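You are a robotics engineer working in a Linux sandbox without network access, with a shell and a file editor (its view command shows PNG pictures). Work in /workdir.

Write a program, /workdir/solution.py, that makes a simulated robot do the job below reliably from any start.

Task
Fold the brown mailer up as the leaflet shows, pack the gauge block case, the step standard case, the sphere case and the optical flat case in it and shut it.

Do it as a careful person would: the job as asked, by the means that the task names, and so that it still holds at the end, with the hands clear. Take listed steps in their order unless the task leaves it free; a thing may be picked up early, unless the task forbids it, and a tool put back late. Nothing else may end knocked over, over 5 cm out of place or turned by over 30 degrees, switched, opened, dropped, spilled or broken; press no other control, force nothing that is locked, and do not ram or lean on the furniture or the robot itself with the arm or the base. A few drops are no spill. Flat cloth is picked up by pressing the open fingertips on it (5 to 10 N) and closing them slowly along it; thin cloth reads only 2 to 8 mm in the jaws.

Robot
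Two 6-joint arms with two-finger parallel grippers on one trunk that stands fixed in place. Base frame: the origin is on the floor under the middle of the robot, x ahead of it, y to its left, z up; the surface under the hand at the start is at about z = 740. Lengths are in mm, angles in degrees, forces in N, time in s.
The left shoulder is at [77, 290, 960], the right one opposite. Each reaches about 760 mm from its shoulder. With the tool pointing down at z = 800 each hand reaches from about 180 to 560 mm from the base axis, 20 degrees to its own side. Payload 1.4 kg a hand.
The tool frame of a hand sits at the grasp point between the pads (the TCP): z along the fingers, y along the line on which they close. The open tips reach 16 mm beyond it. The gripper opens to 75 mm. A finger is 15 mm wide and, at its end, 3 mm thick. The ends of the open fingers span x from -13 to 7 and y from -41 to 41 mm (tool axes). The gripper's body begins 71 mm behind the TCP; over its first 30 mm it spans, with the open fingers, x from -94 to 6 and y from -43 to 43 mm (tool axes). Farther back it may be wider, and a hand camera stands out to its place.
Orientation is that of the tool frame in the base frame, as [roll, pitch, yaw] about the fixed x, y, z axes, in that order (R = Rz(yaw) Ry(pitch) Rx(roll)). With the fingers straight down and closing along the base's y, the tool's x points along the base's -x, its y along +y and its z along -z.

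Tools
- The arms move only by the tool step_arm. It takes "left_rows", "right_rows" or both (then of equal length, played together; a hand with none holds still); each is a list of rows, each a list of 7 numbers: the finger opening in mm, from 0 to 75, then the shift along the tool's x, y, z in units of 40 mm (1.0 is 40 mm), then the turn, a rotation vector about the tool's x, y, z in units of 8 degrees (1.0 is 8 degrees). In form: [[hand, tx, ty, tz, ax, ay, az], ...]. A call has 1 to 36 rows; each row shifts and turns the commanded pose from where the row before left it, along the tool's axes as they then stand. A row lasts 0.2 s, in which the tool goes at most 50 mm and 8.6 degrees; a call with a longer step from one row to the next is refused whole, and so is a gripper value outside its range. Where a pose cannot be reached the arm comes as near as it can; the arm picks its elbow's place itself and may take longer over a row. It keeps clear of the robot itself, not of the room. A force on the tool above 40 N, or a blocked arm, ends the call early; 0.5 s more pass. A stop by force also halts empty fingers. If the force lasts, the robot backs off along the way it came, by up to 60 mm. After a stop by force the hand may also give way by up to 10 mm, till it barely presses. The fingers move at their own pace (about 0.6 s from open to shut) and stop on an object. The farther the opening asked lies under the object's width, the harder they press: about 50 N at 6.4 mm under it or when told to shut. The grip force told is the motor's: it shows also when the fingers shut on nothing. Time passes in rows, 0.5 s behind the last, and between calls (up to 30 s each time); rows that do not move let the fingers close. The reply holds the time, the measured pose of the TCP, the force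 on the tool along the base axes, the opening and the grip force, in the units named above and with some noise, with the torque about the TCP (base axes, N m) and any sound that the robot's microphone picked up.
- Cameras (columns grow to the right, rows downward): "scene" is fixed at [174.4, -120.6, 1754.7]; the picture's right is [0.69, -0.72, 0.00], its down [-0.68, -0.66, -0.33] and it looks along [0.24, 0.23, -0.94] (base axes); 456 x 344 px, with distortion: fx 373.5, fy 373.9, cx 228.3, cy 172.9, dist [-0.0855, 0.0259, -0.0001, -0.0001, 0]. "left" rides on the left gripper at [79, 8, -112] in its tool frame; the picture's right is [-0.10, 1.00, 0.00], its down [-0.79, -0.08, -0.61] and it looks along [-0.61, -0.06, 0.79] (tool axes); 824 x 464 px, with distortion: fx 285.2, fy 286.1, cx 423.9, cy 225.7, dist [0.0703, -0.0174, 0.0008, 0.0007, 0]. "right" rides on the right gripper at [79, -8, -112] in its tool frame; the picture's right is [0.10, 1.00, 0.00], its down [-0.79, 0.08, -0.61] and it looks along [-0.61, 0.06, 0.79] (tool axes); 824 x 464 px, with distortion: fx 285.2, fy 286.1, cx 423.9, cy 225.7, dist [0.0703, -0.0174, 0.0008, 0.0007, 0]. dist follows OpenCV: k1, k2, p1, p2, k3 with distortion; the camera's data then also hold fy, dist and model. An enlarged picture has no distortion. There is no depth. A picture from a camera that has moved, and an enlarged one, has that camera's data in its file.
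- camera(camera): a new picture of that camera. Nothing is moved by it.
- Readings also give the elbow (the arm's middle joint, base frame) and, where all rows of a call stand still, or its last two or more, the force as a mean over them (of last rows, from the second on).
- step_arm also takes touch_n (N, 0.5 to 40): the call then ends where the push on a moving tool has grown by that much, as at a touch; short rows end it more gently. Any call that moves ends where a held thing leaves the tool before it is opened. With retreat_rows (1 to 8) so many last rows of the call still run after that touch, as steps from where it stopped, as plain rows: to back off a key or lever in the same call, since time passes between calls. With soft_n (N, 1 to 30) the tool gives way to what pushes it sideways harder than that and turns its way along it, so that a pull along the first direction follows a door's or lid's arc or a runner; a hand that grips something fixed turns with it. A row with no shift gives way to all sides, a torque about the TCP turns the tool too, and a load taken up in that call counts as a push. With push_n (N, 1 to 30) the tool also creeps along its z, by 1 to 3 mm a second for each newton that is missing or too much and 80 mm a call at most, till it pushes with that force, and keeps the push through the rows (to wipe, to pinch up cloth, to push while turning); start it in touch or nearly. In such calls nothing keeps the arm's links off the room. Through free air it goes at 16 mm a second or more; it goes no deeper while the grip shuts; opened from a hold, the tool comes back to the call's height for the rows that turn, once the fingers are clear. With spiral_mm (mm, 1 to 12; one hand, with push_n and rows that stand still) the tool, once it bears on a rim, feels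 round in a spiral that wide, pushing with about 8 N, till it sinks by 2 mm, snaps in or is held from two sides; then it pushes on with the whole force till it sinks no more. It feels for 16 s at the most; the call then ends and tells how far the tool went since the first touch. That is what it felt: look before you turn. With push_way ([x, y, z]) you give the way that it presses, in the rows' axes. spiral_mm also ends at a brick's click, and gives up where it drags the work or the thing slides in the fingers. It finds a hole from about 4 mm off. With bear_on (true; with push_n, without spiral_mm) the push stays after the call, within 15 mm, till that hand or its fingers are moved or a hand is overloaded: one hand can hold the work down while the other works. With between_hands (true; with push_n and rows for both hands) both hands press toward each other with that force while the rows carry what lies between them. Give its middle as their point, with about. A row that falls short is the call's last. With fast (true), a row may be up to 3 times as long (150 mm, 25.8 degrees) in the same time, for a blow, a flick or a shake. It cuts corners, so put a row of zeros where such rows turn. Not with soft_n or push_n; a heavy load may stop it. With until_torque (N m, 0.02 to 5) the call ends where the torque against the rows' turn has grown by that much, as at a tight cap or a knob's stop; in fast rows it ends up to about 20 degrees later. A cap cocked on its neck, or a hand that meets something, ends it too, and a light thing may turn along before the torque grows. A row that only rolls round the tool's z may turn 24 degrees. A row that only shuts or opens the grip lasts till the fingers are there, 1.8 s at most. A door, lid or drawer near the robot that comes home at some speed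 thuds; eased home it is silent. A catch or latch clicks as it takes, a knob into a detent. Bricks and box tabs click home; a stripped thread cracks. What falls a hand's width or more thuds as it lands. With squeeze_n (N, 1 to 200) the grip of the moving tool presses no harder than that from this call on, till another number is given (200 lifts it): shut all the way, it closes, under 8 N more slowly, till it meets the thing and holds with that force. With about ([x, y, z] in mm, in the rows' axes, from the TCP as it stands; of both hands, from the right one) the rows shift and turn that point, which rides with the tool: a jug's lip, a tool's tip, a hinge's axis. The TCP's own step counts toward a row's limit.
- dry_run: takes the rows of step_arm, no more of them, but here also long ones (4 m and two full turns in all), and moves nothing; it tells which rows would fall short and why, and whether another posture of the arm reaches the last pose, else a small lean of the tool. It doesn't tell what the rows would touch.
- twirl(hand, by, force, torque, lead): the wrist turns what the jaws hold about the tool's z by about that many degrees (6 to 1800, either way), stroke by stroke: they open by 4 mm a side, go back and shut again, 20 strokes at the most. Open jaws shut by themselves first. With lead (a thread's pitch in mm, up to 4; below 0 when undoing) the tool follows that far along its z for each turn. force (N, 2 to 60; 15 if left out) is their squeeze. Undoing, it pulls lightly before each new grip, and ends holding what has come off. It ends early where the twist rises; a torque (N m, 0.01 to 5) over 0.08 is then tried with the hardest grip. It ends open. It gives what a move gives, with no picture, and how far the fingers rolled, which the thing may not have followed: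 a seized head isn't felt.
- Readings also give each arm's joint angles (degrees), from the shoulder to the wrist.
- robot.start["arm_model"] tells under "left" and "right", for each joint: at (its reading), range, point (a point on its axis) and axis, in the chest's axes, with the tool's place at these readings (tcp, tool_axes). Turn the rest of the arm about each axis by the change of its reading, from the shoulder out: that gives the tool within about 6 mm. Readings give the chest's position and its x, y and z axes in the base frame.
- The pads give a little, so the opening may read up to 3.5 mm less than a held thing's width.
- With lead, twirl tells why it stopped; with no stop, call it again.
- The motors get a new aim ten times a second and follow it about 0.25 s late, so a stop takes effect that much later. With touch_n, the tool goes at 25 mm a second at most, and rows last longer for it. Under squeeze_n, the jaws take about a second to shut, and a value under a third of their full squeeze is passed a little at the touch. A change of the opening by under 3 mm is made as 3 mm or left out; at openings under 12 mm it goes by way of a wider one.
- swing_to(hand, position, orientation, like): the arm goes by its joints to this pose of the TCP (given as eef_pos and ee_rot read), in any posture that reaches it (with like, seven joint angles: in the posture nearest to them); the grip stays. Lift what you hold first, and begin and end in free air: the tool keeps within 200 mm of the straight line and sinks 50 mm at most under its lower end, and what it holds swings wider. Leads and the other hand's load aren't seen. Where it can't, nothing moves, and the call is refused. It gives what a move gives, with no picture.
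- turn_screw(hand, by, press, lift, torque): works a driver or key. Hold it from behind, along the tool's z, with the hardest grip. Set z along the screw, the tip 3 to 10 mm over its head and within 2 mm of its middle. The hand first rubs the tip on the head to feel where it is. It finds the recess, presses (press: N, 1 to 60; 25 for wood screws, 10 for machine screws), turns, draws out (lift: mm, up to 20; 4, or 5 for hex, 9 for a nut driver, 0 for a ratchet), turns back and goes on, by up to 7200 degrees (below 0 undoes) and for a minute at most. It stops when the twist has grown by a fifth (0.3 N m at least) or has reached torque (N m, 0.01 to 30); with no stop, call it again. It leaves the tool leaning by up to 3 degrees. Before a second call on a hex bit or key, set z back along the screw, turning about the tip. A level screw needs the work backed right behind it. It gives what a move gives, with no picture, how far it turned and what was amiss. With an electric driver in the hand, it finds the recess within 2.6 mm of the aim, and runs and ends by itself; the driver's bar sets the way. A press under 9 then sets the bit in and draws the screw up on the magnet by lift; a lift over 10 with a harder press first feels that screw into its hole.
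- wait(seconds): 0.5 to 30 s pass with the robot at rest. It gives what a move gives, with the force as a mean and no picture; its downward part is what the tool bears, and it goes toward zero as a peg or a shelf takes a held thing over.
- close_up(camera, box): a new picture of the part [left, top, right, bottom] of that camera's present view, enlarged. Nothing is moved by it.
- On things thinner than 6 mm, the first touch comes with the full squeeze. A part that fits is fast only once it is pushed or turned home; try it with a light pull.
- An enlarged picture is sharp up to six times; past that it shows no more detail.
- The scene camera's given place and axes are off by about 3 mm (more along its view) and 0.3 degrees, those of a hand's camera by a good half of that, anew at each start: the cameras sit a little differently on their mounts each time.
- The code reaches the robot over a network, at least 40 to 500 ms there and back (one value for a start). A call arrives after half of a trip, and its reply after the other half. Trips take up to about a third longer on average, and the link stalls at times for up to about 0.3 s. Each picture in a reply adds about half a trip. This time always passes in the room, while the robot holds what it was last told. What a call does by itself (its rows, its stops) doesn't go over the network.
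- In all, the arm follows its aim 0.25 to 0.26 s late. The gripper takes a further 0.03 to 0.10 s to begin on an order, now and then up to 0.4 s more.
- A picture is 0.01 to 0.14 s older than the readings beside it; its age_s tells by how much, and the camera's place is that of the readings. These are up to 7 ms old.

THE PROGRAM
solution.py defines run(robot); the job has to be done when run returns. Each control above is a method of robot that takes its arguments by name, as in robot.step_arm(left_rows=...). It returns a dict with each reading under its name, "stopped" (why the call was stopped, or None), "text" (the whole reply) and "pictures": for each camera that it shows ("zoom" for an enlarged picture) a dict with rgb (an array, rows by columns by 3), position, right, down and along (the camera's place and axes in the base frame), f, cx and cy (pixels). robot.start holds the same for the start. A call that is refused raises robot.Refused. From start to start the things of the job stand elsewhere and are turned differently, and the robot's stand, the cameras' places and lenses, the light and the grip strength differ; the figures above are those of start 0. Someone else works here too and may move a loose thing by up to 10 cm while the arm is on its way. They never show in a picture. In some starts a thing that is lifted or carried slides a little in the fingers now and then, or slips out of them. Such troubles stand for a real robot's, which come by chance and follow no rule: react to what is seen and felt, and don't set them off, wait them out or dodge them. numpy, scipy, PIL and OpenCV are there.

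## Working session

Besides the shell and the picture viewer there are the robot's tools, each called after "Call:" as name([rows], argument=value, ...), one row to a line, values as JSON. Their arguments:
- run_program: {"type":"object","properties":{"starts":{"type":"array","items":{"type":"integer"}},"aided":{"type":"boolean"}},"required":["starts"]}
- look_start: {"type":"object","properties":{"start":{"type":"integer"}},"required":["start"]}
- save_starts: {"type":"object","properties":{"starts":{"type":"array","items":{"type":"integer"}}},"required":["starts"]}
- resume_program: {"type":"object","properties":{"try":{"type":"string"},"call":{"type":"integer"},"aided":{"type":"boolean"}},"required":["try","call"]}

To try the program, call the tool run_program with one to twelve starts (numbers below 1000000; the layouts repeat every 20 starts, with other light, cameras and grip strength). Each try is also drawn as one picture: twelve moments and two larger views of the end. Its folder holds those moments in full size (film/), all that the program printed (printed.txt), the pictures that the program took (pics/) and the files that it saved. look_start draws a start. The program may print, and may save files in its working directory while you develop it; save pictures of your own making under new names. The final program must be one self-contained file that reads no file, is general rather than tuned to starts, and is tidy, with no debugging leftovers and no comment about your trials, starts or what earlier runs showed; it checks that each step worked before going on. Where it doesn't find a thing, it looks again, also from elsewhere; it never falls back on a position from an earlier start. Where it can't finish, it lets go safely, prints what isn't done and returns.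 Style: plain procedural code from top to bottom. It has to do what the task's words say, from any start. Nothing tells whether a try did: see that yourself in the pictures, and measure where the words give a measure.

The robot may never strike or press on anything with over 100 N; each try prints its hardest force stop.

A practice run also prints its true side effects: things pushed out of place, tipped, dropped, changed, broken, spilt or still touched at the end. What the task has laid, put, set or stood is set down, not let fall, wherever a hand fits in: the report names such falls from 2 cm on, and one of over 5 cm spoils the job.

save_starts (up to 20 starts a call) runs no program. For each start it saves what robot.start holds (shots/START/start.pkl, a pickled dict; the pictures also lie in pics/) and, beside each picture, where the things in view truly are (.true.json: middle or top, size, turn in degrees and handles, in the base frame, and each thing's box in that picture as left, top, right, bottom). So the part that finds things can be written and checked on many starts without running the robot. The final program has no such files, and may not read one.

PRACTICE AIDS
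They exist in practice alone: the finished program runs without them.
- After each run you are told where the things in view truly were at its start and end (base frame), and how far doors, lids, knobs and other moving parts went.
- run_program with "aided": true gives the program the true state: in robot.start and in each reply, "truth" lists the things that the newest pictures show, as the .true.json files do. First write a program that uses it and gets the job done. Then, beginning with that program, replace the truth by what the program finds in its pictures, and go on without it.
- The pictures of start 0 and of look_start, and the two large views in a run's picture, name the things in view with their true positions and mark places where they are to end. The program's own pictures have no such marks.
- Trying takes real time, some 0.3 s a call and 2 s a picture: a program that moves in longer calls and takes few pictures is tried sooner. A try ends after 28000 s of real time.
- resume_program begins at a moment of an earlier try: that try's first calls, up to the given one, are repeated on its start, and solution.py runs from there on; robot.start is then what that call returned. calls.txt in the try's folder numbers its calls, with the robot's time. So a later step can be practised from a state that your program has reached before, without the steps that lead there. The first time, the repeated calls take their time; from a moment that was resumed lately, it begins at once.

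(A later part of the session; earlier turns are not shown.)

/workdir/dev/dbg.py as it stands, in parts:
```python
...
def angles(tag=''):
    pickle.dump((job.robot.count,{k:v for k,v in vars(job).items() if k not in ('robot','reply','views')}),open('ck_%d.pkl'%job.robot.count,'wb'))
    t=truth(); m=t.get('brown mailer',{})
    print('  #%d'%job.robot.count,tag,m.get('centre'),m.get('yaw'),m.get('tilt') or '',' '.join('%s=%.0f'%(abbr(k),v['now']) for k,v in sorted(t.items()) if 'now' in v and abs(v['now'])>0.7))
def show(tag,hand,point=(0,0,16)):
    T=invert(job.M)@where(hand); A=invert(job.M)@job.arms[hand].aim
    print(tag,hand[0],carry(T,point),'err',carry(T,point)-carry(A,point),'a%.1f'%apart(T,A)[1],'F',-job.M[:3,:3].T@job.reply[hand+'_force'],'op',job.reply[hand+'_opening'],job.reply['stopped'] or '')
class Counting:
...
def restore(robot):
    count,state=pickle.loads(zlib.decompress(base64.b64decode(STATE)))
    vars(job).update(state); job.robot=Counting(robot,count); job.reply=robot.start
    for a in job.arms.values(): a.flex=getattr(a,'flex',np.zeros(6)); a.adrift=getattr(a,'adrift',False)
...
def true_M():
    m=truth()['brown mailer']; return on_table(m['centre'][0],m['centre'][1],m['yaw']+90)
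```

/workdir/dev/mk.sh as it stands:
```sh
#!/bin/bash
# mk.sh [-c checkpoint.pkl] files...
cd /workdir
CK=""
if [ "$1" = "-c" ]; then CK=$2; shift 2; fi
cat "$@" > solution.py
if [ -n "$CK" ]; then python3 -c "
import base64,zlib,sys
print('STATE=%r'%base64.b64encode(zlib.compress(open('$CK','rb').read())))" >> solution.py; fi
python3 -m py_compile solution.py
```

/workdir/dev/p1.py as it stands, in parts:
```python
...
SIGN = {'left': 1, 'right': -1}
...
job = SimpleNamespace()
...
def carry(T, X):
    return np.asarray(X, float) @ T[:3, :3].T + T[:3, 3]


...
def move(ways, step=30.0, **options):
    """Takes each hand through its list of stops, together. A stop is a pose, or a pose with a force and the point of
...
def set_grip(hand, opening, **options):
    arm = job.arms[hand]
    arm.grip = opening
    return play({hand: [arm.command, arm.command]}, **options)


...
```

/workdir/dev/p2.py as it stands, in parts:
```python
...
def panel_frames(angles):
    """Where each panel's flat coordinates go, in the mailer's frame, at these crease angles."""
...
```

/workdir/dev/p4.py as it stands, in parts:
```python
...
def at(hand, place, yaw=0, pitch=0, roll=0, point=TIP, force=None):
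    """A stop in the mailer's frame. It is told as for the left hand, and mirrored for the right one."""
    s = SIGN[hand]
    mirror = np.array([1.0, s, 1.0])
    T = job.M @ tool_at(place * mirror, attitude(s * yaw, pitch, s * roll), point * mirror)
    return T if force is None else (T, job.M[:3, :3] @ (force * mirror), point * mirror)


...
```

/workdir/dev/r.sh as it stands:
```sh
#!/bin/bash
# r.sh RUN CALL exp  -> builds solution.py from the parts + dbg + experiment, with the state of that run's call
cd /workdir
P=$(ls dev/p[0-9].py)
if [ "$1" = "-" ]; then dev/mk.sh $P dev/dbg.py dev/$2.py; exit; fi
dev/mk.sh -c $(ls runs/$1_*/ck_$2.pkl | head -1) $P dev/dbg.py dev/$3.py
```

View /workdir/pics/leaflet.png

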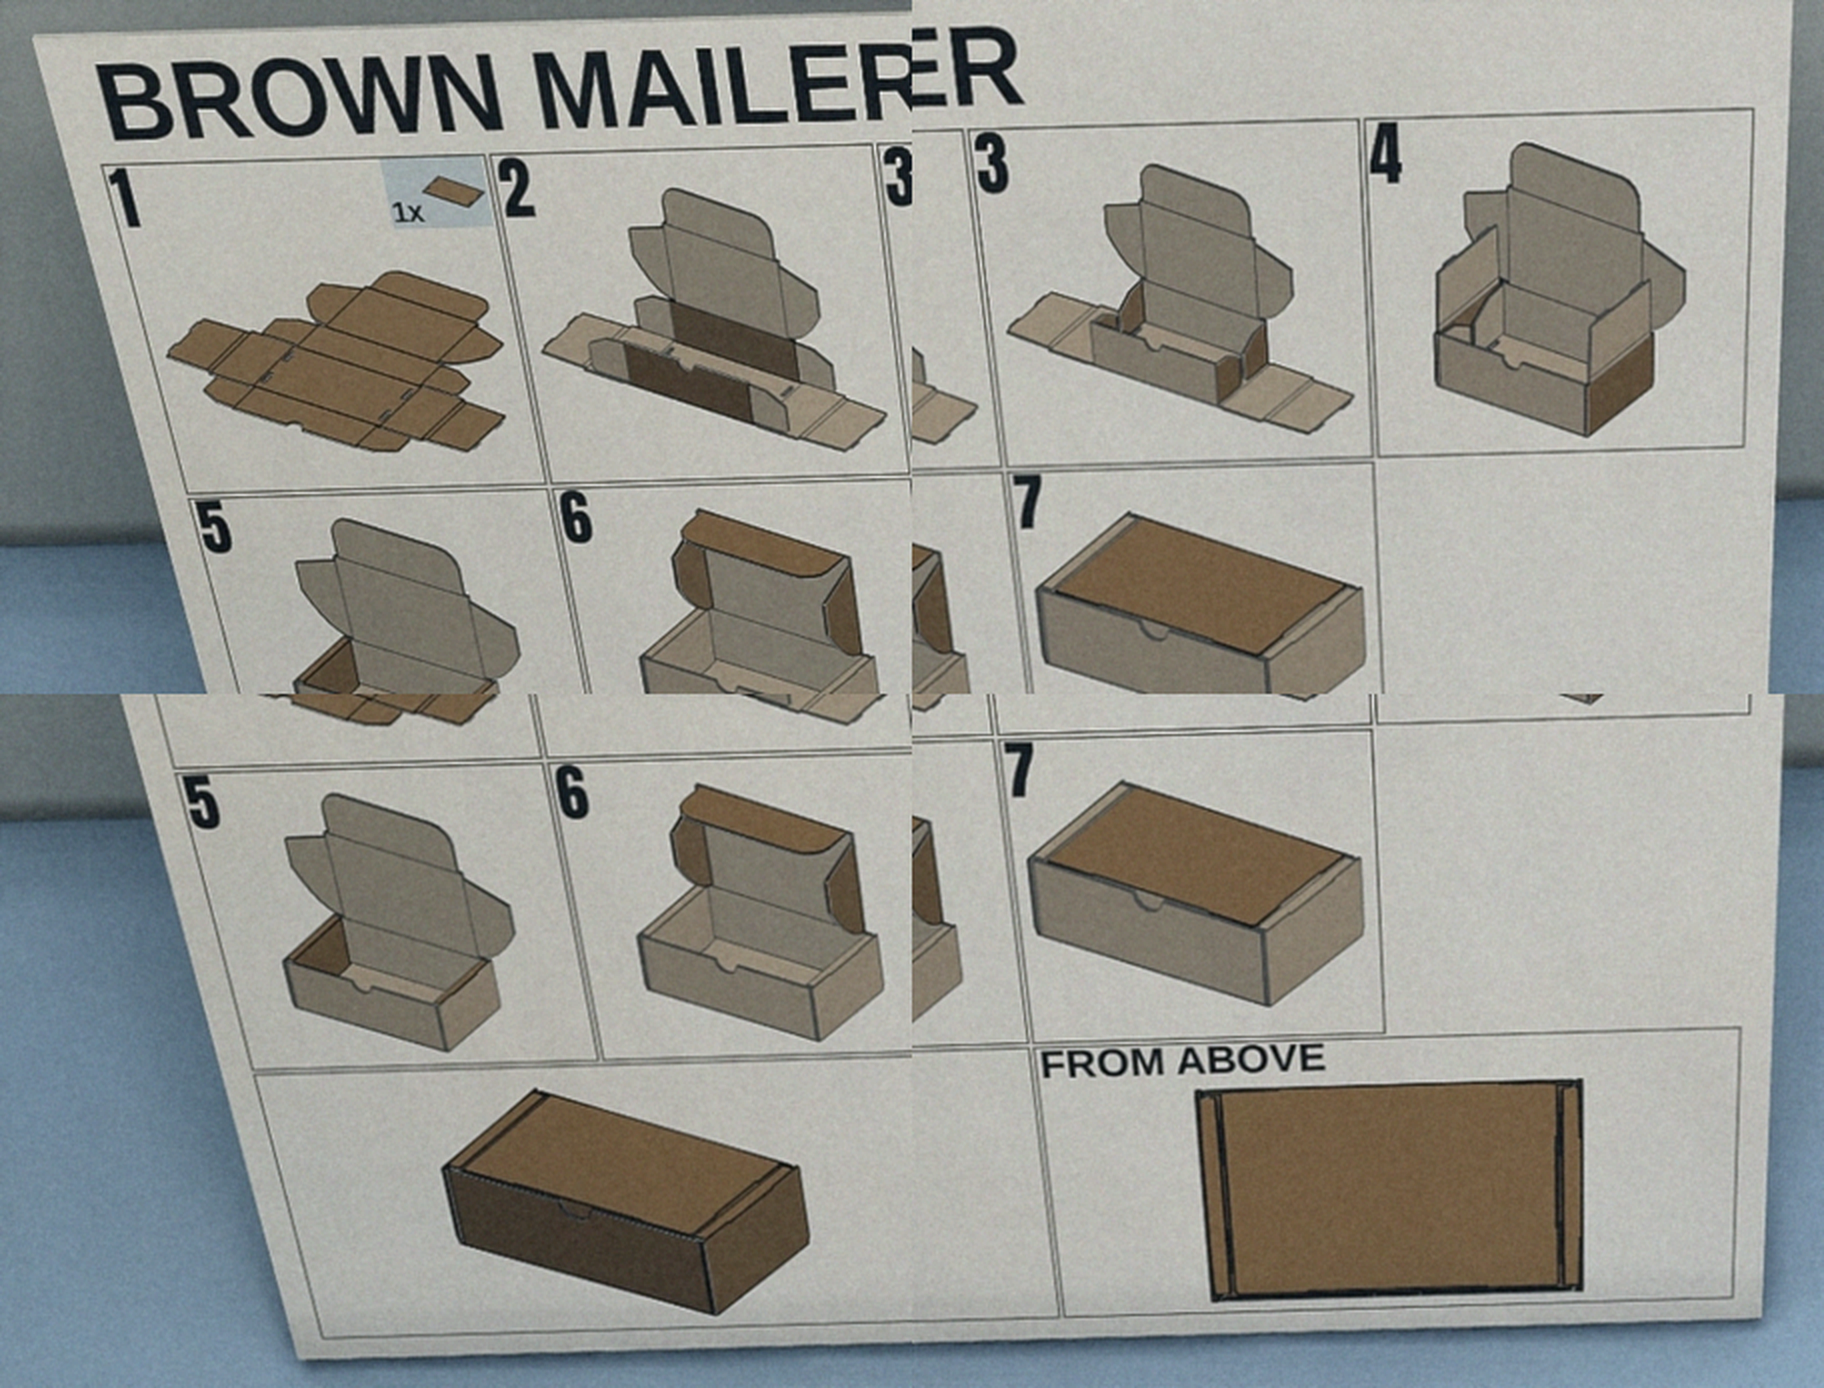

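```bash
cd /workdir; cat runs/040_start0/printed.txt; ls runs/040_start0 runs/040_start0/pics runs/040_start0/film
```

```text
NOTE 224 the left forearm leant on something, up to 5 N : 
pull r [  9.2 -50.4 186.6] err [24.2 -0.4  3.6] a6.0 F [-4.1  0.5  1.4] op 74.8 
  #224  [396.0, 0.0, 741.0] -88.0  back=89 front=74 Lbaear=88 Lfrear=90 lid=3 Rfrear=88 tuck=1
NOTE 225 the left forearm leant on something, up to 5 N : 
nudge r [-61.3 -52.1  39.9] err [-0.3  2.9  1.9] a0.5 F [1.  0.5 0.2] op 0.0 
  #228  [396.0, 0.0, 741.0] -88.0  back=81 front=92 Lbaear=88 Lfrear=90 Rbaear=85 Rfrear=88
  #231 nudged [396.0, 0.0, 741.0] -88.0  back=81 front=82 Lbaear=88 Lfrear=90 Lwin=1 lid=1 Rbaear=85 Rfrear=88
settled r [  -7.6 -139.7   22.8] err [ 0.4  0.4 -0.2] a0.3 F [ 0.4 -0.3  0.4] op 74.6 
landed r [  -5.5 -140.2   13.8] err [ 2.5 -0.1  0.7] a0.4 F [ 0.2  1.  -5.5] op 74.6 
  #240 pried [396.0, 0.0, 741.0] -88.0  back=81 front=82 Lbaear=88 Lfrear=90 Rbaear=85 Rfrear=88 Rinn=31 Rtop=35
  #245 released [396.0, 0.0, 741.0] -88.0  back=81 front=82 Lbaear=88 Lfrear=90 lid=1 Rfrear=88 Rinn=15 Rtop=16
up r [  -8.9 -110.5   50.1] err [-0.9 -7.5 -0.9] a1.4 F [ 2.1  1.4 -3.1] op 55.0 
  #246  [396.0, 0.0, 741.0] -88.0  back=81 front=82 Lbaear=88 Lfrear=90 Rbaear=87 Rfrear=88 Rinn=40 Rout=72 Rtop=70
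110 r [  -7.7 -104.7   51.2] err [ 0.3 -2.3  4.3] a0.3 F [-0.2 -0.8 -3.5] op 50.2 
  #247  [396.0, 0.0, 741.0] -88.0  back=81 front=82 Lbaear=88 Lfrear=90 Rbaear=93 Rfrear=88 Rinn=41 Rout=74 Rtop=68
122 r [  -6.7 -101.4   51.2] err [ 1.3 -0.8  8.2] a0.6 F [ 1.  -1.1 -5.4] op 45.3 
  #248  [396.0, 0.0, 741.0] -88.0  back=82 front=82 Lbaear=88 Lfrear=90 Rbaear=99 Rfrear=88 Rinn=49 Rout=79 Rtop=62
134 r [ -6.  -97.5  51.5] err [ 2.   0.6 12. ] a1.1 F [ 1.3 -1.1 -8.4] op 38.7 
  #249  [396.0, 0.0, 741.0] -88.0  back=82 front=82 Lbaear=88 Lfrear=90 Rbaear=103 Rfrear=88 Rinn=58 Rout=83 Rtop=56
(74, 34) r [ -6.8 -70.9  48.2] err [ 1.2  3.1 14.2] a1.1 F [  1.4   0.8 -11.2] op 33.0 
  #250  [396.0, 0.0, 741.0] -88.0  back=85 front=82 Lbaear=88 Lfrear=90 Rbaear=114 Rfrear=100 Rinn=88 Rout=92 Rtop=33
(78, 30) r [ -5.5 -72.8  47. ] err [ 2.5  5.2 17. ] a1.1 F [  2.5   1.3 -15.5] op 32.1 
  #251  [396.0, 0.0, 741.0] -88.0  back=85 front=82 Lbaear=88 Lfrear=90 Rbaear=112 Rfrear=100 Rinn=91 Rout=92 Rtop=32
(82, 27) r [-21.1 -85.    7.3] err [-13.1  -3.  -19.7] a3.1 F [-1.1 -3.7  0.4] op 20.9 
  #252  [396.0, 0.0, 741.0] -88.0  back=84 front=82 Lbaear=88 Lfrear=90 Rbaear=89 Rfrear=89 Rinn=105 Rout=89 Rtop=70
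(84, 25) r [-20.8 -85.2   6. ] err [-12.8  -1.2 -19. ] a3.1 F [-3.6 -2.9 -3.9] op 8.8 
  #253  [396.0, 0.0, 741.0] -88.0  back=84 front=82 Lbaear=88 Lfrear=90 Rbaear=90 Rfrear=90 Rinn=111 Rout=90 Rtop=69
(84, 22) r [-20.6 -85.5   5.9] err [-12.6  -1.5 -16.1] a3.0 F [-0.1 -2.6 -7.5] op 8.8 
  #254  [396.0, 0.0, 741.0] -88.0  back=84 front=82 Lbaear=88 Lfrear=90 Rbaear=90 Rfrear=90 Rinn=111 Rout=90 Rtop=69
(84, 18) r [-20.6 -85.6   5.7] err [-12.6  -1.6 -12.3] a2.9 F [  1.1  -0.8 -13.2] op 8.8 
  #255  [396.0, 0.0, 741.0] -88.0  back=84 front=82 Lbaear=88 Lfrear=90 Rbaear=90 Rfrear=90 Rinn=111 Rout=90 Rtop=69
runs/040_start0:
calls.txt
ck_224.pkl
ck_228.pkl
ck_231.pkl
ck_240.pkl
ck_245.pkl
ck_246.pkl
ck_247.pkl
ck_248.pkl
ck_249.pkl
ck_250.pkl
ck_251.pkl
ck_252.pkl
ck_253.pkl
ck_254.pkl
ck_255.pkl
film
film.png
pics
printed.txt
solution.py

runs/040_start0/film:
00_249s.png
01_262s.png
02_292s.png
03_310s.png
04_330s.png
05_368s.png
06_390s.png
07_434s.png
08_461s.png
09_488s.png
10_542s.png
11_552s.png

runs/040_start0/pics:
270_right.json
270_right.png
281_right.json
281_right.png
291_right.json
291_right.png
296_right.json
296_right.png
308_zoom.json
308_zoom.png
```

```bash
cd /workdir; tail -12 runs/040_start0/calls.txt | cut -c1-400; grep -il click runs/*/calls.txt runs/*/printed.txt
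cat > dev/e22.py <<'EOF'
def snd():
    t=job.reply['text']
    print('   text:',[l[:120] for l in t.split('\n') if not any(k in l for k in ('_pos','_rot','_force','torque','opening','angles','elbow','chest','t:'))])
def run(robot):
    restore(robot); hand='right'
    job.M=true_M()
    stop=lambda w,F,u=-20: at(hand,(u,85,w),0,22,0,(3,0,16),(0,0,-F))
    move({hand:[stop(8,0)]*3},step=8,squeeze_n=20); show('20',hand,(3,0,16)); angles(); snd()
    move({hand:[stop(8,0)]*6},step=8,squeeze_n=50); show('50',hand,(3,0,16)); angles(); snd()
    set_grip(hand,20); show('open',hand,(3,0,16)); angles(); snd()
    move({hand:[stop(35,0,-8)]*3},step=8); show('up',hand,(3,0,16)); angles()
    job.arms[hand].grip=0
    move({hand:[stop(35,0,-8)]*8},step=8,squeeze_n=15); show('15',hand,(3,0,16)); angles(); snd()
    for F in (10,20,30):
        move({hand:[stop(33,F,-8)]*3},step=12); show('F%d'%F,hand,(3,0,16)); angles(); snd()
    job.robot.close_up(camera=hand,box=[280,0,560,260])
EOF
dev/r.sh 040 255 e22
```

```text
245 534.0 s camera
246 538.5 s step_arm
247 540.0 s step_arm
248 541.5 s step_arm
249 542.5 s step_arm
250 544.1 s step_arm
251 545.6 s step_arm
252 547.0 s step_arm
253 548.4 s step_arm
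254 550.0 s step_arm
255 551.4 s step_arm
256 551.7 s close_up
```

Call:
resume_program(try="040_start0", call=255, aided=true)

```text
start 0: the program ran to its end; ended at 569 s after 9 calls; force stops 0; side effects: cal box is still touched; cal box right side is still touched; cal box right inner is still touched; picture: runs/041_start0/film.png
truly, at the start (base frame, mm): brown mailer middle [403.0, 18.0, 741.0], turned -92.0 degrees; gauge block case middle [297.0, 298.0, 750.0], turned -86.0 degrees; brown mailer inside top [407.0, 18.0, 743.0], turned -92.0 degrees; step standard case middle [411.0, 315.0, 749.0], turned 153.0 degrees; sphere case middle [566.0, -237.0, 752.0], turned 96.0 degrees; optical flat case middle [372.0, -298.0, 749.0], turned -82.0 degrees; brown mailer right front ear middle [317.0, -87.0, 741.0], turned to -0.0 degrees (shut 90.0, open 0.0); brown mailer right wall top middle [397.0, -132.0, 741.0], turned to 0.0 degrees (shut 90.0, open 0.0); brown mailer right inner wall middle [395.0, -163.0, 741.0], turned to 0.0 degrees (shut 90.0, open 0.0); brown mailer right outer wall middle [398.0, -99.0, 741.0], turned to -0.0 degrees (shut 90.0, open 0.0); brown mailer left front ear middle [326.0, 130.0, 741.0], turned to -0.0 degrees (shut 90.0, open 0.0); brown mailer front wall middle [321.0, 22.0, 741.0], turned to 0.0 degrees (shut 90.0, open 0.0); brown mailer left outer wall middle [408.0, 136.0, 741.0], turned to -0.0 degrees (shut 90.0, open 0.0); brown mailer left wall top middle [410.0, 168.0, 741.0], turned to 0.0 degrees (shut 90.0, open 0.0); brown mailer left inner wall middle [411.0, 200.0, 741.0], turned to 0.0 degrees (shut 90.0, open 0.0); brown mailer right back ear middle [480.0, -94.0, 741.0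], turned to 0.0 degrees (shut 90.0, open 0.0)
truly, at the end (base frame, mm): brown mailer middle [397.0, -1.0, 741.0], turned -88.0 degrees; gauge block case middle [297.0, 298.0, 750.0], turned -86.0 degrees; brown mailer inside top [401.0, -1.0, 743.0], turned -88.0 degrees; step standard case middle [411.0, 315.0, 749.0], turned 153.0 degrees; sphere case middle [566.0, -237.0, 752.0], turned 96.0 degrees; optical flat case middle [372.0, -298.0, 749.0], turned -82.0 degrees; brown mailer right wall top middle [399.0, -85.0, 801.0], turned to 61.1 degrees (shut 90.0, open 0.0); brown mailer right inner wall middle [399.0, -83.0, 774.0], turned to 118.6 degrees (shut 90.0, open 0.0); brown mailer right front ear middle [365.0, -87.0, 772.0], turned to 89.9 degrees (shut 90.0, open 0.0); brown mailer right outer wall middle [399.0, -89.0, 771.0], turned to 90.4 degrees (shut 90.0, open 0.0); brown mailer left front ear middle [359.0, 83.0, 772.0], turned to 90.0 degrees (shut 90.0, open 0.0); brown mailer right back ear middle [433.0, -84.0, 772.0], turned to 89.9 degrees (shut 90.0, open 0.0); brown mailer front wall middle [339.0, -3.0, 770.0], turned to 82.0 degrees (shut 90.0, open 0.0); brown mailer left back ear middle [428.0, 86.0, 772.0], turned to 87.6 degrees (shut 90.0, open 0.0); brown mailer left outer wall middle [393.0, 117.0, 742.0], turned to 0.1 degrees (shut 90.0, open 0.0); brown mailer back wall middle [454.0, 1.0, 770.0], turned to 82.9 degrees (shut 90.0, open 0.0)
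truly, parts that move: brown mailer right front ear turns from 90 (shut) to 0 (open) degrees: -0 at the start, -0 to 100.3 on the way, 89.9 at the end; brown mailer right wall top turns from 90 (shut) to 0 (open) degrees: 0 at the start, -0.1 to 70.4 on the way, 61.1 at the end; brown mailer right inner wall turns from 90 (shut) to 0 (open) degrees: 0 at the start, 0 to 118.7 on the way, 118.6 at the end; brown mailer right outer wall turns from 90 (shut) to 0 (open) degrees: -0 at the start, -0.1 to 91.6 on the way, 90.4 at the end; brown mailer left front ear turns from 90 (shut) to 0 (open) degrees: -0 at the start, -0 to 90.1 on the way, 90 at the end; brown mailer front wall turns from 90 (shut) to 0 (open) degrees: 0 at the start, 0 to 92.5 on the way, 82 at the end; brown mailer left outer wall turns from 90 (shut) to 0 (open) degrees: -0 at the start, -0 to 0.1 on the way, 0.1 at the end; brown mailer left wall top turns from 90 (shut) to 0 (open) degrees: 0 at the start, -0.1 to 0 on the way, -0.1 at the end
88.0  back=84 front=82 Lbaear=88 Lfrear=90 Rbaear=90 Rfrear=90 Rinn=111 Rout=90 Rtop=69
   text: ["right joints allow a turn about the tool's z of: [80.0, -160.0]"]
50 r [-20.3 -82.5   4.2] err [-0.3  2.5 -3.8] a0.8 F [-2.6 -1.   3.6] op 8.8 
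  #257  [396.0, -1.0, 741.0] -88.0  back=84 front=82 Lbaear=88 Lfrear=90 Rbaear=90 Rfrear=90 Rinn=111 Rout=90 Rtop=69
   text: ['left_mean force: [-1.7, 1.6, 23.4]', 'right_mean force: [2.14, 0.81, -3.61]', "right joints allow a turn about the tool's z of: [80.0, -160.0]"]
open r [-19.2 -80.8   7.7] err [ 0.8  4.2 -0.3] a1.0 F [-0.2  0.3  0.4] op 19.8 
  #258  [396.0, -1.0, 741.0] -88.0  back=84 front=82 Lbaear=88 Lfrear=90 Rbaear=89 Rfrear=89 Rinn=107 Rout=89 Rtop=64
   text: ['left_mean force: [-1.17, 1.22, 22.41]', 'right_mean force: [1.62, 1.52, -1.36]', "right joints allow a turn about the tool's z of: [80.0, -160.0]"]
up r [-13.7 -80.4  31.1] err [-5.7  4.6 -3.9] a1.6 F [ 0.7 -1.   1.7] op 20.0 
  #259  [396.0, -1.0, 741.0] -88.0  back=83 front=82 Lbaear=88 Lfrear=90 Rbaear=89 Rfrear=89 Rinn=105 Rout=89 Rtop=56
15 r [-13.5 -84.4  31.7] err [-5.5  0.6 -3.3] a1.4 F [ 0.2 -0.7 -0.1] op 8.4 
  #260  [396.0, -1.0, 741.0] -88.0  back=83 front=82 Lbaear=88 Lfrear=90 Rbaear=90 Rfrear=90 Rinn=119 Rout=90 Rtop=61
   text: ['left_mean force: [-1.37, 1.57, 22.99]', 'right_mean force: [0.03, 0.7, 0.17]', "right joints allow a turn about the tool's z of: [80.0, -160.0]"]
F10 r [-13.  -84.8  32.3] err [-5.   0.2 -0.7] a1.2 F [ 1.1 -0.9 -8.3] op 8.4 
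  #261  [396.0, -1.0, 741.0] -88.0  back=83 front=82 Lbaear=88 Lfrear=90 Rbaear=90 Rfrear=90 Rinn=119 Rout=90 Rtop=61
   text: ['left_mean force: [-0.51, 1.21, 21.14]', 'right_mean force: [-1.25, -0.05, 9.12]', "right joints allow a turn about the tool's z of: [80.0, -160.0]"]
F20 r [-12.7 -85.   33. ] err [-4.7  0.  -0. ] a1.0 F [ -0.2  -1.1 -19.7] op 8.4 
  #262  [396.0, -1.0, 741.0] -88.0  back=83 front=82 Lbaear=88 Lfrear=90 Rbaear=90 Rfrear=90 Rinn=119 Rout=90 Rtop=61
   text: ['left_mean force: [-0.36, 0.98, 21.72]', 'right_mean force: [0.04, 0.53, 19.35]', "right joints allow a turn about the tool's z of: [80.0, -160.0]"]
F30 r [-15.9 -88.4  28.6] err [-7.9 -3.4 -4.4] a1.9 F [  0.1  -1.5 -29.2] op 8.4 
  #263  [397.0, -1.0, 741.0] -88.0  back=83 front=82 Lbaear=88 Lfrear=90 Rbaear=90 Rfrear=90 Rinn=119 Rout=90 Rtop=61
   text: ['left_mean force: [-1.03, 1.5, 22.81]', 'right_mean force: [-0.68, 0.96, 29.01]', "right joints allow a turn about the tool's z of: [80.0, -160.0]"]
```

```bash
cd /workdir
cat > dev/e23.py <<'EOF'
def over_side(hand, outer, rolled, d, opening, normal, inward):
    top = max(18, min(92, rolled - 20))
    frame = panel_frames({'left outer': outer, 'left top': top, 'left inner': rolled - top})['left inner']
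    roll = np.interp(outer + rolled, (40, 120, 180, 240), (0, -15, -15, 0))
    return at(hand, carry(frame, (-8, 153+d, -1.5)), 0, 22, roll, (3, -opening / 2 - 1.5, 16), frame[:3, 2] * normal - (0,inward,0))
def run(robot):
    restore(robot); hand='right'
    job.M=true_M()
    pt=lambda op:(3,-op/2-1.5,16)
    move({hand:[over_side(hand,*a,55,n,i) for *a,n,i in ((0,50,37,1,0),(30,45,33,1.2,0),(60,40,22,1.4,0),(88,40,15,1.6,1))]},step=15); show('up',hand,pt(55)); angles()
    for f,n,i in ((60,4,1.5),(80,5,2.5),(100,5.5,3),(120,6,3)):
        job.arms[hand].grip=45
        move({hand:over_side(hand,91,f,15,45,n,i)},step=8); show(str(f),hand,pt(45)); angles()
    for op,w,F in ((30,48,7),(26,38,8),(26,26,8),(24,14,6)):
        job.arms[hand].grip=op
        move({hand:at(hand,(-8,89.7,w),0,22,0,(3,op/2,16),(0,-3,-F))},step=8); show(str((op,w)),hand,(3,op/2,16)); angles()
    job.arms[hand].grip=0
    move({hand:[at(hand,(-8,85,12),0,22,0,(3,0,16),(0,0,-2))]*8},step=8,squeeze_n=8); show('pinch',hand,(3,0,16)); angles()
    set_grip(hand,25); angles('open')
EOF
dev/r.sh 040 245 e23
```

```text
(no output)
```

Call:
resume_program(try="040_start0", call=245, aided=true)

```text
start 0: the program ran to its end; ended at 552 s after 11 calls; force stops 0; side effects: cal box is still touched; cal box right inner is still touched; picture: runs/042_start0/film.png
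truly, at the start (base frame, mm): brown mailer middle [403.0, 18.0, 741.0], turned -92.0 degrees; gauge block case middle [297.0, 298.0, 750.0], turned -86.0 degrees; brown mailer inside top [407.0, 18.0, 743.0], turned -92.0 degrees; step standard case middle [411.0, 315.0, 749.0], turned 153.0 degrees; sphere case middle [566.0, -237.0, 752.0], turned 96.0 degrees; optical flat case middle [372.0, -298.0, 749.0], turned -82.0 degrees; brown mailer right front ear middle [317.0, -87.0, 741.0], turned to -0.0 degrees (shut 90.0, open 0.0); brown mailer right wall top middle [397.0, -132.0, 741.0], turned to 0.0 degrees (shut 90.0, open 0.0); brown mailer right inner wall middle [395.0, -163.0, 741.0], turned to 0.0 degrees (shut 90.0, open 0.0); brown mailer right outer wall middle [398.0, -99.0, 741.0], turned to -0.0 degrees (shut 90.0, open 0.0); brown mailer left front ear middle [326.0, 130.0, 741.0], turned to -0.0 degrees (shut 90.0, open 0.0); brown mailer front wall middle [321.0, 22.0, 741.0], turned to 0.0 degrees (shut 90.0, open 0.0); brown mailer left outer wall middle [408.0, 136.0, 741.0], turned to -0.0 degrees (shut 90.0, open 0.0); brown mailer left wall top middle [410.0, 168.0, 741.0], turned to 0.0 degrees (shut 90.0, open 0.0); brown mailer left inner wall middle [411.0, 200.0, 741.0], turned to 0.0 degrees (shut 90.0, open 0.0); brown mailer right back ear middle [480.0, -94.0, 741.0], turned to 0.0 degrees (shut 90.0, open 0.0)
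truly, at the end (base frame, mm): brown mailer middle [397.0, 0.0, 741.0], turned -88.0 degrees; gauge block case middle [297.0, 298.0, 750.0], turned -86.0 degrees; brown mailer inside top [401.0, 0.0, 743.0], turned -88.0 degrees; step standard case middle [411.0, 315.0, 749.0], turned 153.0 degrees; sphere case middle [566.0, -237.0, 752.0], turned 96.0 degrees; optical flat case middle [372.0, -298.0, 749.0], turned -82.0 degrees; brown mailer right inner wall middle [399.0, -70.0, 799.0], turned to 13.7 degrees (shut 90.0, open 0.0); brown mailer right wall top middle [401.0, -102.0, 798.0], turned to 92.7 degrees (shut 90.0, open 0.0); brown mailer left front ear middle [361.0, 83.0, 771.0], turned to 90.0 degrees (shut 90.0, open 0.0); brown mailer right outer wall middle [400.0, -97.0, 769.0], turned to 72.8 degrees (shut 90.0, open 0.0); brown mailer right front ear middle [366.0, -79.0, 771.0], turned to 107.5 degrees (shut 90.0, open 0.0); brown mailer front wall middle [341.0, -2.0, 770.0], turned to 85.8 degrees (shut 90.0, open 0.0); brown mailer right back ear middle [434.0, -75.0, 771.0], turned to 111.2 degrees (shut 90.0, open 0.0); brown mailer left back ear middle [426.0, 87.0, 771.0], turned to 87.7 degrees (shut 90.0, open 0.0); brown mailer right lid wing middle [462.0, -96.0, 852.0], turned to 0.6 degrees (shut 90.0, open 0.0); brown mailer back wall middle [453.0, 2.0, 771.0], turned to 85.6 degrees (shut 90.0, open 0.0)
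truly, parts that move: brown mailer right front ear turns from 90 (shut) to 0 (open) degrees: -0 at the start, -0 to 122.6 on the way, 107.5 at the end; brown mailer right wall top turns from 90 (shut) to 0 (open) degrees: 0 at the start, -0.1 to 93.2 on the way, 92.7 at the end; brown mailer right inner wall turns from 90 (shut) to 0 (open) degrees: 0 at the start, 0 to 38 on the way, 13.7 at the end; brown mailer right outer wall turns from 90 (shut) to 0 (open) degrees: -0 at the start, -0.1 to 75.6 on the way, 72.8 at the end; brown mailer left front ear turns from 90 (shut) to 0 (open) degrees: -0 at the start, -0 to 90.1 on the way, 90 at the end; brown mailer front wall turns from 90 (shut) to 0 (open) degrees: 0 at the start, 0 to 92.5 on the way, 85.8 at the end; brown mailer left outer wall turns from 90 (shut) to 0 (open) degrees: -0 at the start, -0 to 0.1 on the way, 0.1 at the end; brown mailer left wall top turns from 90 (shut) to 0 (open) degrees: 0 at the start, -0.1 to 0 on the way, -0.1 at the end
up r [  -7.6 -134.6   65.5] err [0.4 2.8 0.9] a0.9 F [ 0.6  1.2 -0.1] op 55.0 
  #246  [396.0, 0.0, 741.0] -88.0  back=81 front=82 Lbaear=88 Lfrear=90 Rbaear=85 Rfrear=88 Rinn=38 Rout=55 Rtop=56
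60 r [  -7.4 -110.3   61.4] err [ 0.6  7.2 -0.7] a1.6 F [ 1.6  1.7 -1.2] op 44.9 
  #247  [396.0, 0.0, 741.0] -88.0  back=81 front=82 Lbaear=88 Lfrear=90 Rbaear=85 Rfrear=88 Rinn=38 Rout=64 Rtop=60
80 r [  -7.6 -110.7   57.6] err [0.4 2.7 1.9] a0.8 F [ 1.1  2.7 -5.3] op 44.9 
  #248  [396.0, 0.0, 741.0] -88.0  back=81 front=82 Lbaear=88 Lfrear=90 Rbaear=85 Rfrear=88 Rinn=32 Rout=62 Rtop=72
100 r [  -7.  -113.2   55.5] err [ 1.  -1.1  5. ] a0.8 F [ 1.3  3.  -8.7] op 45.1 
  #249  [396.0, 0.0, 741.0] -88.0  back=81 front=82 Lbaear=88 Lfrear=90 Rbaear=88 Rfrear=88 Rinn=32 Rout=58 Rtop=79
120 r [  -6.3 -110.7   57.3] err [1.7 3.  9.3] a1.1 F [  3.5   2.2 -10.5] op 45.1 
  #250  [396.0, 0.0, 741.0] -88.0  back=81 front=82 Lbaear=88 Lfrear=90 Rbaear=96 Rfrear=90 Rinn=34 Rout=61 Rtop=77
(30, 48) r [ -7.6 -58.4  60.3] err [ 0.4  1.3 12.3] a0.8 F [  2.3   3.7 -11.9] op 30.4 
  #251  [396.0, 0.0, 741.0] -88.0  back=84 front=84 Lbaear=88 Lfrear=90 Rbaear=121 Rfrear=116 Rinn=22 Rout=72 Rtop=86
(26, 38) r [ -7.3 -60.5  59.6] err [ 0.7  3.2 21.6] a0.7 F [  4.4   3.6 -21.4] op 26.6 
  #252  [396.0, 0.0, 741.0] -88.0  back=85 front=85 Lbaear=88 Lfrear=90 Rbaear=123 Rfrear=118 Rinn=16 Rout=74 Rtop=90
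(26, 26) r [ -7.2 -59.8  59.2] err [ 0.8  3.9 33.2] a0.8 F [  5.9   4.2 -27.3] op 26.6 
  #253  [396.0, 0.0, 741.0] -88.0  back=85 front=85 Lbaear=88 Lfrear=90 Rbaear=125 Rfrear=120 Rinn=13 Rout=74 Rtop=93
(24, 14) r [ -8.2 -61.7  54.6] err [-0.2  4.  40.6] a0.9 F [  9.2   5.6 -30. ] op 24.4 
  #254  [397.0, 0.0, 741.0] -88.0  back=86 front=86 Lbaear=88 Lfrear=90 Rbaear=126 Rfrear=122 Rinn=12 Rout=75 Rtop=93
pinch r [ -4.4 -79.   57.5] err [ 3.6  6.  45.5] a2.3 F [  7.2   2.2 -27.3] op 11.7 
  #255  [397.0, 0.0, 741.0] -88.0  back=86 front=86 Lbaear=88 Lfrear=90 Rbaear=127 Rfrear=123 Rinn=13 Rout=76 Rtop=93
  #256 open [397.0, 0.0, 741.0] -88.0  back=86 front=86 Lbaear=88 Lfrear=90 Rbaear=111 Rfrear=108 Rinn=14 Rout=73 Rtop=93
```

```bash
cd /workdir
python3 - <<'EOF'
import re
s=open('dev/dbg.py').read()
s=s.replace("def show(tag,hand,point=(0,0,16)):\n","def show(tag,hand,point=(0,0,16)):\n    point=np.array(point)*(1,SIGN[hand],1)\n")
open('dev/dbg.py','w').write(s)
EOF
cat > dev/e23.py <<'EOF'
def run(robot):
    restore(robot); hand='right'
    job.M=true_M()
    def stop(v,w,roll,op,finger,inward,down): return at(hand,(-8,v,w),0,22,roll,(3,finger*op/2,16),(0,-inward,-down))
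    move({hand:[stop(*a,55,-1,*f) for *a,f in ((200,16,-5,(1,0)),(176,34,-18,(1.5,-.5)),(150,58,-30,(1.5,-.5)),(120,76,-40,(1.5,0)),(90,78,-40,(1.5,1)))]},step=15); show('up',hand,(3,27.5,16)); angles()
    for v,w,roll,op,inward,down in ((116,40,-40,50,2.5,1),(100,46,-40,42,3,2.5),(89,48,-40,35,4,3.5),(89,38,-40,35,4,7),(89,32,-28,31,4,8),(89,24,-12,27,4,8),(89,14,0,25,3,7)):
        job.arms[hand].grip=op
        move({hand:stop(v,w,roll,op,1,inward,down)},step=8); show(str((v,w)),hand,(3,op/2,16)); angles()
    job.arms[hand].grip=0
    move({hand:[at(hand,(-8,85,12),0,22,0,(3,0,16),(0,0,-2))]*8},step=8,squeeze_n=8); show('pinch',hand,(3,0,16)); angles()
    set_grip(hand,25); angles('open')
EOF
dev/r.sh 040 245 e23
```

```text
(no output)
```

Call:
resume_program(try="040_start0", call=245, aided=true)

```text
start 0: the program ran to its end; ended at 552 s after 10 calls; force stops 0; side effects: cal box is still touched; cal box right inner is still touched; picture: runs/043_start0/film.png
truly, at the start (base frame, mm): brown mailer middle [403.0, 18.0, 741.0], turned -92.0 degrees; gauge block case middle [297.0, 298.0, 750.0], turned -86.0 degrees; brown mailer inside top [407.0, 18.0, 743.0], turned -92.0 degrees; step standard case middle [411.0, 315.0, 749.0], turned 153.0 degrees; sphere case middle [566.0, -237.0, 752.0], turned 96.0 degrees; optical flat case middle [372.0, -298.0, 749.0], turned -82.0 degrees; brown mailer right front ear middle [317.0, -87.0, 741.0], turned to -0.0 degrees (shut 90.0, open 0.0); brown mailer right wall top middle [397.0, -132.0, 741.0], turned to 0.0 degrees (shut 90.0, open 0.0); brown mailer right inner wall middle [395.0, -163.0, 741.0], turned to 0.0 degrees (shut 90.0, open 0.0); brown mailer right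 outer wall middle [398.0, -99.0, 741.0], turned to -0.0 degrees (shut 90.0, open 0.0); brown mailer left front ear middle [326.0, 130.0, 741.0], turned to -0.0 degrees (shut 90.0, open 0.0); brown mailer front wall middle [321.0, 22.0, 741.0], turned to 0.0 degrees (shut 90.0, open 0.0); brown mailer left outer wall middle [408.0, 136.0, 741.0], turned to -0.0 degrees (shut 90.0, open 0.0); brown mailer left wall top middle [410.0, 168.0, 741.0], turned to 0.0 degrees (shut 90.0, open 0.0); brown mailer left inner wall middle [411.0, 200.0, 741.0], turned to 0.0 degrees (shut 90.0, open 0.0); brown mailer right back ear middle [480.0, -94.0, 741.0], turned to 0.0 degrees (shut 90.0, open 0.0)
truly, at the end (base frame, mm): brown mailer middle [398.0, 0.0, 741.0], turned -88.0 degrees; gauge block case middle [297.0, 298.0, 750.0], turned -86.0 degrees; brown mailer inside top [402.0, 0.0, 743.0], turned -88.0 degrees; step standard case middle [411.0, 315.0, 749.0], turned 153.0 degrees; sphere case middle [566.0, -237.0, 752.0], turned 96.0 degrees; optical flat case middle [372.0, -298.0, 749.0], turned -82.0 degrees; brown mailer right outer wall middle [401.0, -88.0, 771.0], turned to 89.6 degrees (shut 90.0, open 0.0); brown mailer right inner wall middle [400.0, -78.0, 775.0], turned to 109.5 degrees (shut 90.0, open 0.0); brown mailer right front ear middle [366.0, -86.0, 772.0], turned to 89.4 degrees (shut 90.0, open 0.0); brown mailer right wall top middle [401.0, -85.0, 801.0], turned to 62.0 degrees (shut 90.0, open 0.0); brown mailer right back ear middle [435.0, -84.0, 772.0], turned to 89.4 degrees (shut 90.0, open 0.0); brown mailer left front ear middle [361.0, 84.0, 772.0], turned to 89.9 degrees (shut 90.0, open 0.0); brown mailer front wall middle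 [340.0, -2.0, 770.0], turned to 81.7 degrees (shut 90.0, open 0.0); brown mailer left back ear middle [430.0, 87.0, 772.0], turned to 87.6 degrees (shut 90.0, open 0.0); brown mailer left outer wall middle [394.0, 118.0, 742.0], turned to 0.1 degrees (shut 90.0, open 0.0); brown mailer back wall middle [456.0, 2.0, 770.0], turned to 81.3 degrees (shut 90.0, open 0.0)
truly, parts that move: brown mailer right front ear turns from 90 (shut) to 0 (open) degrees: -0 at the start, -0 to 104.5 on the way, 89.4 at the end; brown mailer right wall top turns from 90 (shut) to 0 (open) degrees: 0 at the start, 0 to 72.1 on the way, 62 at the end; brown mailer right inner wall turns from 90 (shut) to 0 (open) degrees: 0 at the start, 0 to 113.2 on the way, 109.5 at the end; brown mailer right outer wall turns from 90 (shut) to 0 (open) degrees: -0 at the start, -0 to 92.1 on the way, 89.6 at the end; brown mailer left front ear turns from 90 (shut) to 0 (open) degrees: -0 at the start, -0 to 90 on the way, 89.9 at the end; brown mailer front wall turns from 90 (shut) to 0 (open) degrees: 0 at the start, 0 to 82.1 on the way, 81.7 at the end; brown mailer left outer wall turns from 90 (shut) to 0 (open) degrees: -0 at the start, -0 to 0.1 on the way, 0.1 at the end; brown mailer left wall top turns from 90 (shut) to 0 (open) degrees: 0 at the start, -0.1 to 0 on the way, -0.1 at the end
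up r [  -8.7 -131.9   44.9] err [-0.7  0.2  2.2] a0.8 F [ 0.2  1.5 -2. ] op 55.0 
  #246  [396.0, 0.0, 741.0] -88.0  back=81 front=82 Lbaear=88 Lfrear=90 Rbaear=85 Rfrear=88 Rinn=38 Rout=54 Rtop=49
(116, 40) r [  -8.8 -109.6   44.6] err [-0.8  6.4  4.6] a2.0 F [ 1.4  1.7 -1.6] op 49.9 
  #247  [396.0, 0.0, 741.0] -88.0  back=81 front=82 Lbaear=88 Lfrear=90 Rbaear=85 Rfrear=88 Rinn=37 Rout=67 Rtop=51
(100, 46) r [ -8.9 -93.4  49.4] err [-0.9  6.6  3.4] a1.9 F [ 1.   2.4 -1.2] op 42.2 
  #248  [396.0, 0.0, 741.0] -88.0  back=80 front=82 Lbaear=88 Lfrear=90 Rbaear=88 Rfrear=88 Rinn=31 Rout=83 Rtop=42
(89, 48) r [ -9.3 -85.8  51.4] err [-1.3  3.2  3.4] a1.4 F [-0.6  3.2 -3.5] op 35.2 
  #249  [396.0, 0.0, 741.0] -88.0  back=80 front=82 Lbaear=88 Lfrear=90 Rbaear=98 Rfrear=99 Rinn=28 Rout=92 Rtop=39
(89, 38) r [ -8.7 -86.4  39.2] err [-0.7  2.6  1.2] a0.6 F [-0.3  1.3 -2.5] op 36.1 
  #250  [396.0, 0.0, 741.0] -88.0  back=80 front=82 Lbaear=88 Lfrear=90 Rbaear=102 Rfrear=104 Rinn=36 Rout=92 Rtop=59
(89, 32) r [ -8.5 -86.9  34.3] err [-0.5  2.1  2.3] a1.3 F [ 0.3  3.2 -6.5] op 29.3 
  #251  [396.0, 0.0, 741.0] -88.0  back=80 front=82 Lbaear=88 Lfrear=90 Rbaear=98 Rfrear=100 Rinn=56 Rout=92 Rtop=72
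STOPPED 252 stopped in row 3 (right hand): the held thing left the tool; the commanded pose is now the measured one
(89, 24) r [ -6.7 -87.3  28.9] err [0. 0. 0.] a0.0 F [-0.3  0.8 -1.1] op 26.6 stopped in row 3 (right hand): the held thing left the tool; the commanded pose is now the measured one
  #252  [398.0, -1.0, 741.0] -88.0  back=80 front=82 Lbaear=88 Lfrear=90 Rbaear=94 Rfrear=92 Rinn=77 Rout=90 Rtop=70
(89, 14) r [ -9.9 -86.8   8.1] err [-1.9  2.2 -5.9] a0.9 F [-1.3  1.7 -4.2] op 24.2 
  #253  [398.0, 0.0, 741.0] -88.0  back=80 front=82 Lbaear=88 Lfrear=90 Rbaear=91 Rfrear=90 Rinn=98 Rout=90 Rtop=66
pinch r [ -8.7 -83.3   6.6] err [-0.7  1.7 -5.4] a0.5 F [-0.5 -0.3 -0.3] op 8.8 
  #254  [398.0, 0.0, 742.0] -88.0  back=81 front=82 Lbaear=88 Lfrear=90 Rbaear=90 Rfrear=90 Rinn=113 Rout=90 Rtop=67
  #255 open [398.0, 0.0, 741.0] -88.0  back=81 front=82 Lbaear=88 Lfrear=90 Rbaear=89 Rfrear=89 Rinn=110 Rout=90 Rtop=62
```

```bash
cd /workdir; cat > dev/e23.py <<'EOF'
def run(robot):
    restore(robot); hand='right'
    job.M=true_M()
    def stop(v,w,roll,op,finger,inward,down): return at(hand,(-8,v,w),0,22,roll,(3,finger*op/2,16),(0,-inward,-down))
    move({hand:[stop(*a,55,-1,*f) for *a,f in ((200,16,-5,(1,0)),(176,34,-18,(1.5,-.5)),(150,58,-30,(1.5,-.5)),(120,76,-40,(1.5,0)),(90,78,-42,(1.5,1)))]},step=15); show('up',hand,(3,27.5,16)); angles()
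    for v,w,roll,op,inward,down in ((116,39,-45,44,1.5,1.5),(100,45,-45,32,2,2.5),(89,48,-45,22,2.5,4),(89,41,-45,22,1.5,10),(89,35,-35,23,2,10),(89,28,-20,24,3,8),(89,16,0,25,3,6)):
        job.arms[hand].grip=op
        move({hand:stop(v,w,roll,op,1,inward,down)},step=8); show(str((v,w)),hand,(3,op/2,16)); angles(job.reply['left_force'][2])
    job.arms[hand].grip=0
    move({hand:[at(hand,(-8,85,12),0,22,0,(3,0,16),(0,0,-2))]*8},step=8,squeeze_n=8); show('pinch',hand,(3,0,16)); angles()
    set_grip(hand,25); angles('open')
EOF
dev/r.sh 040 245 e23
```

```text
(no output)
```

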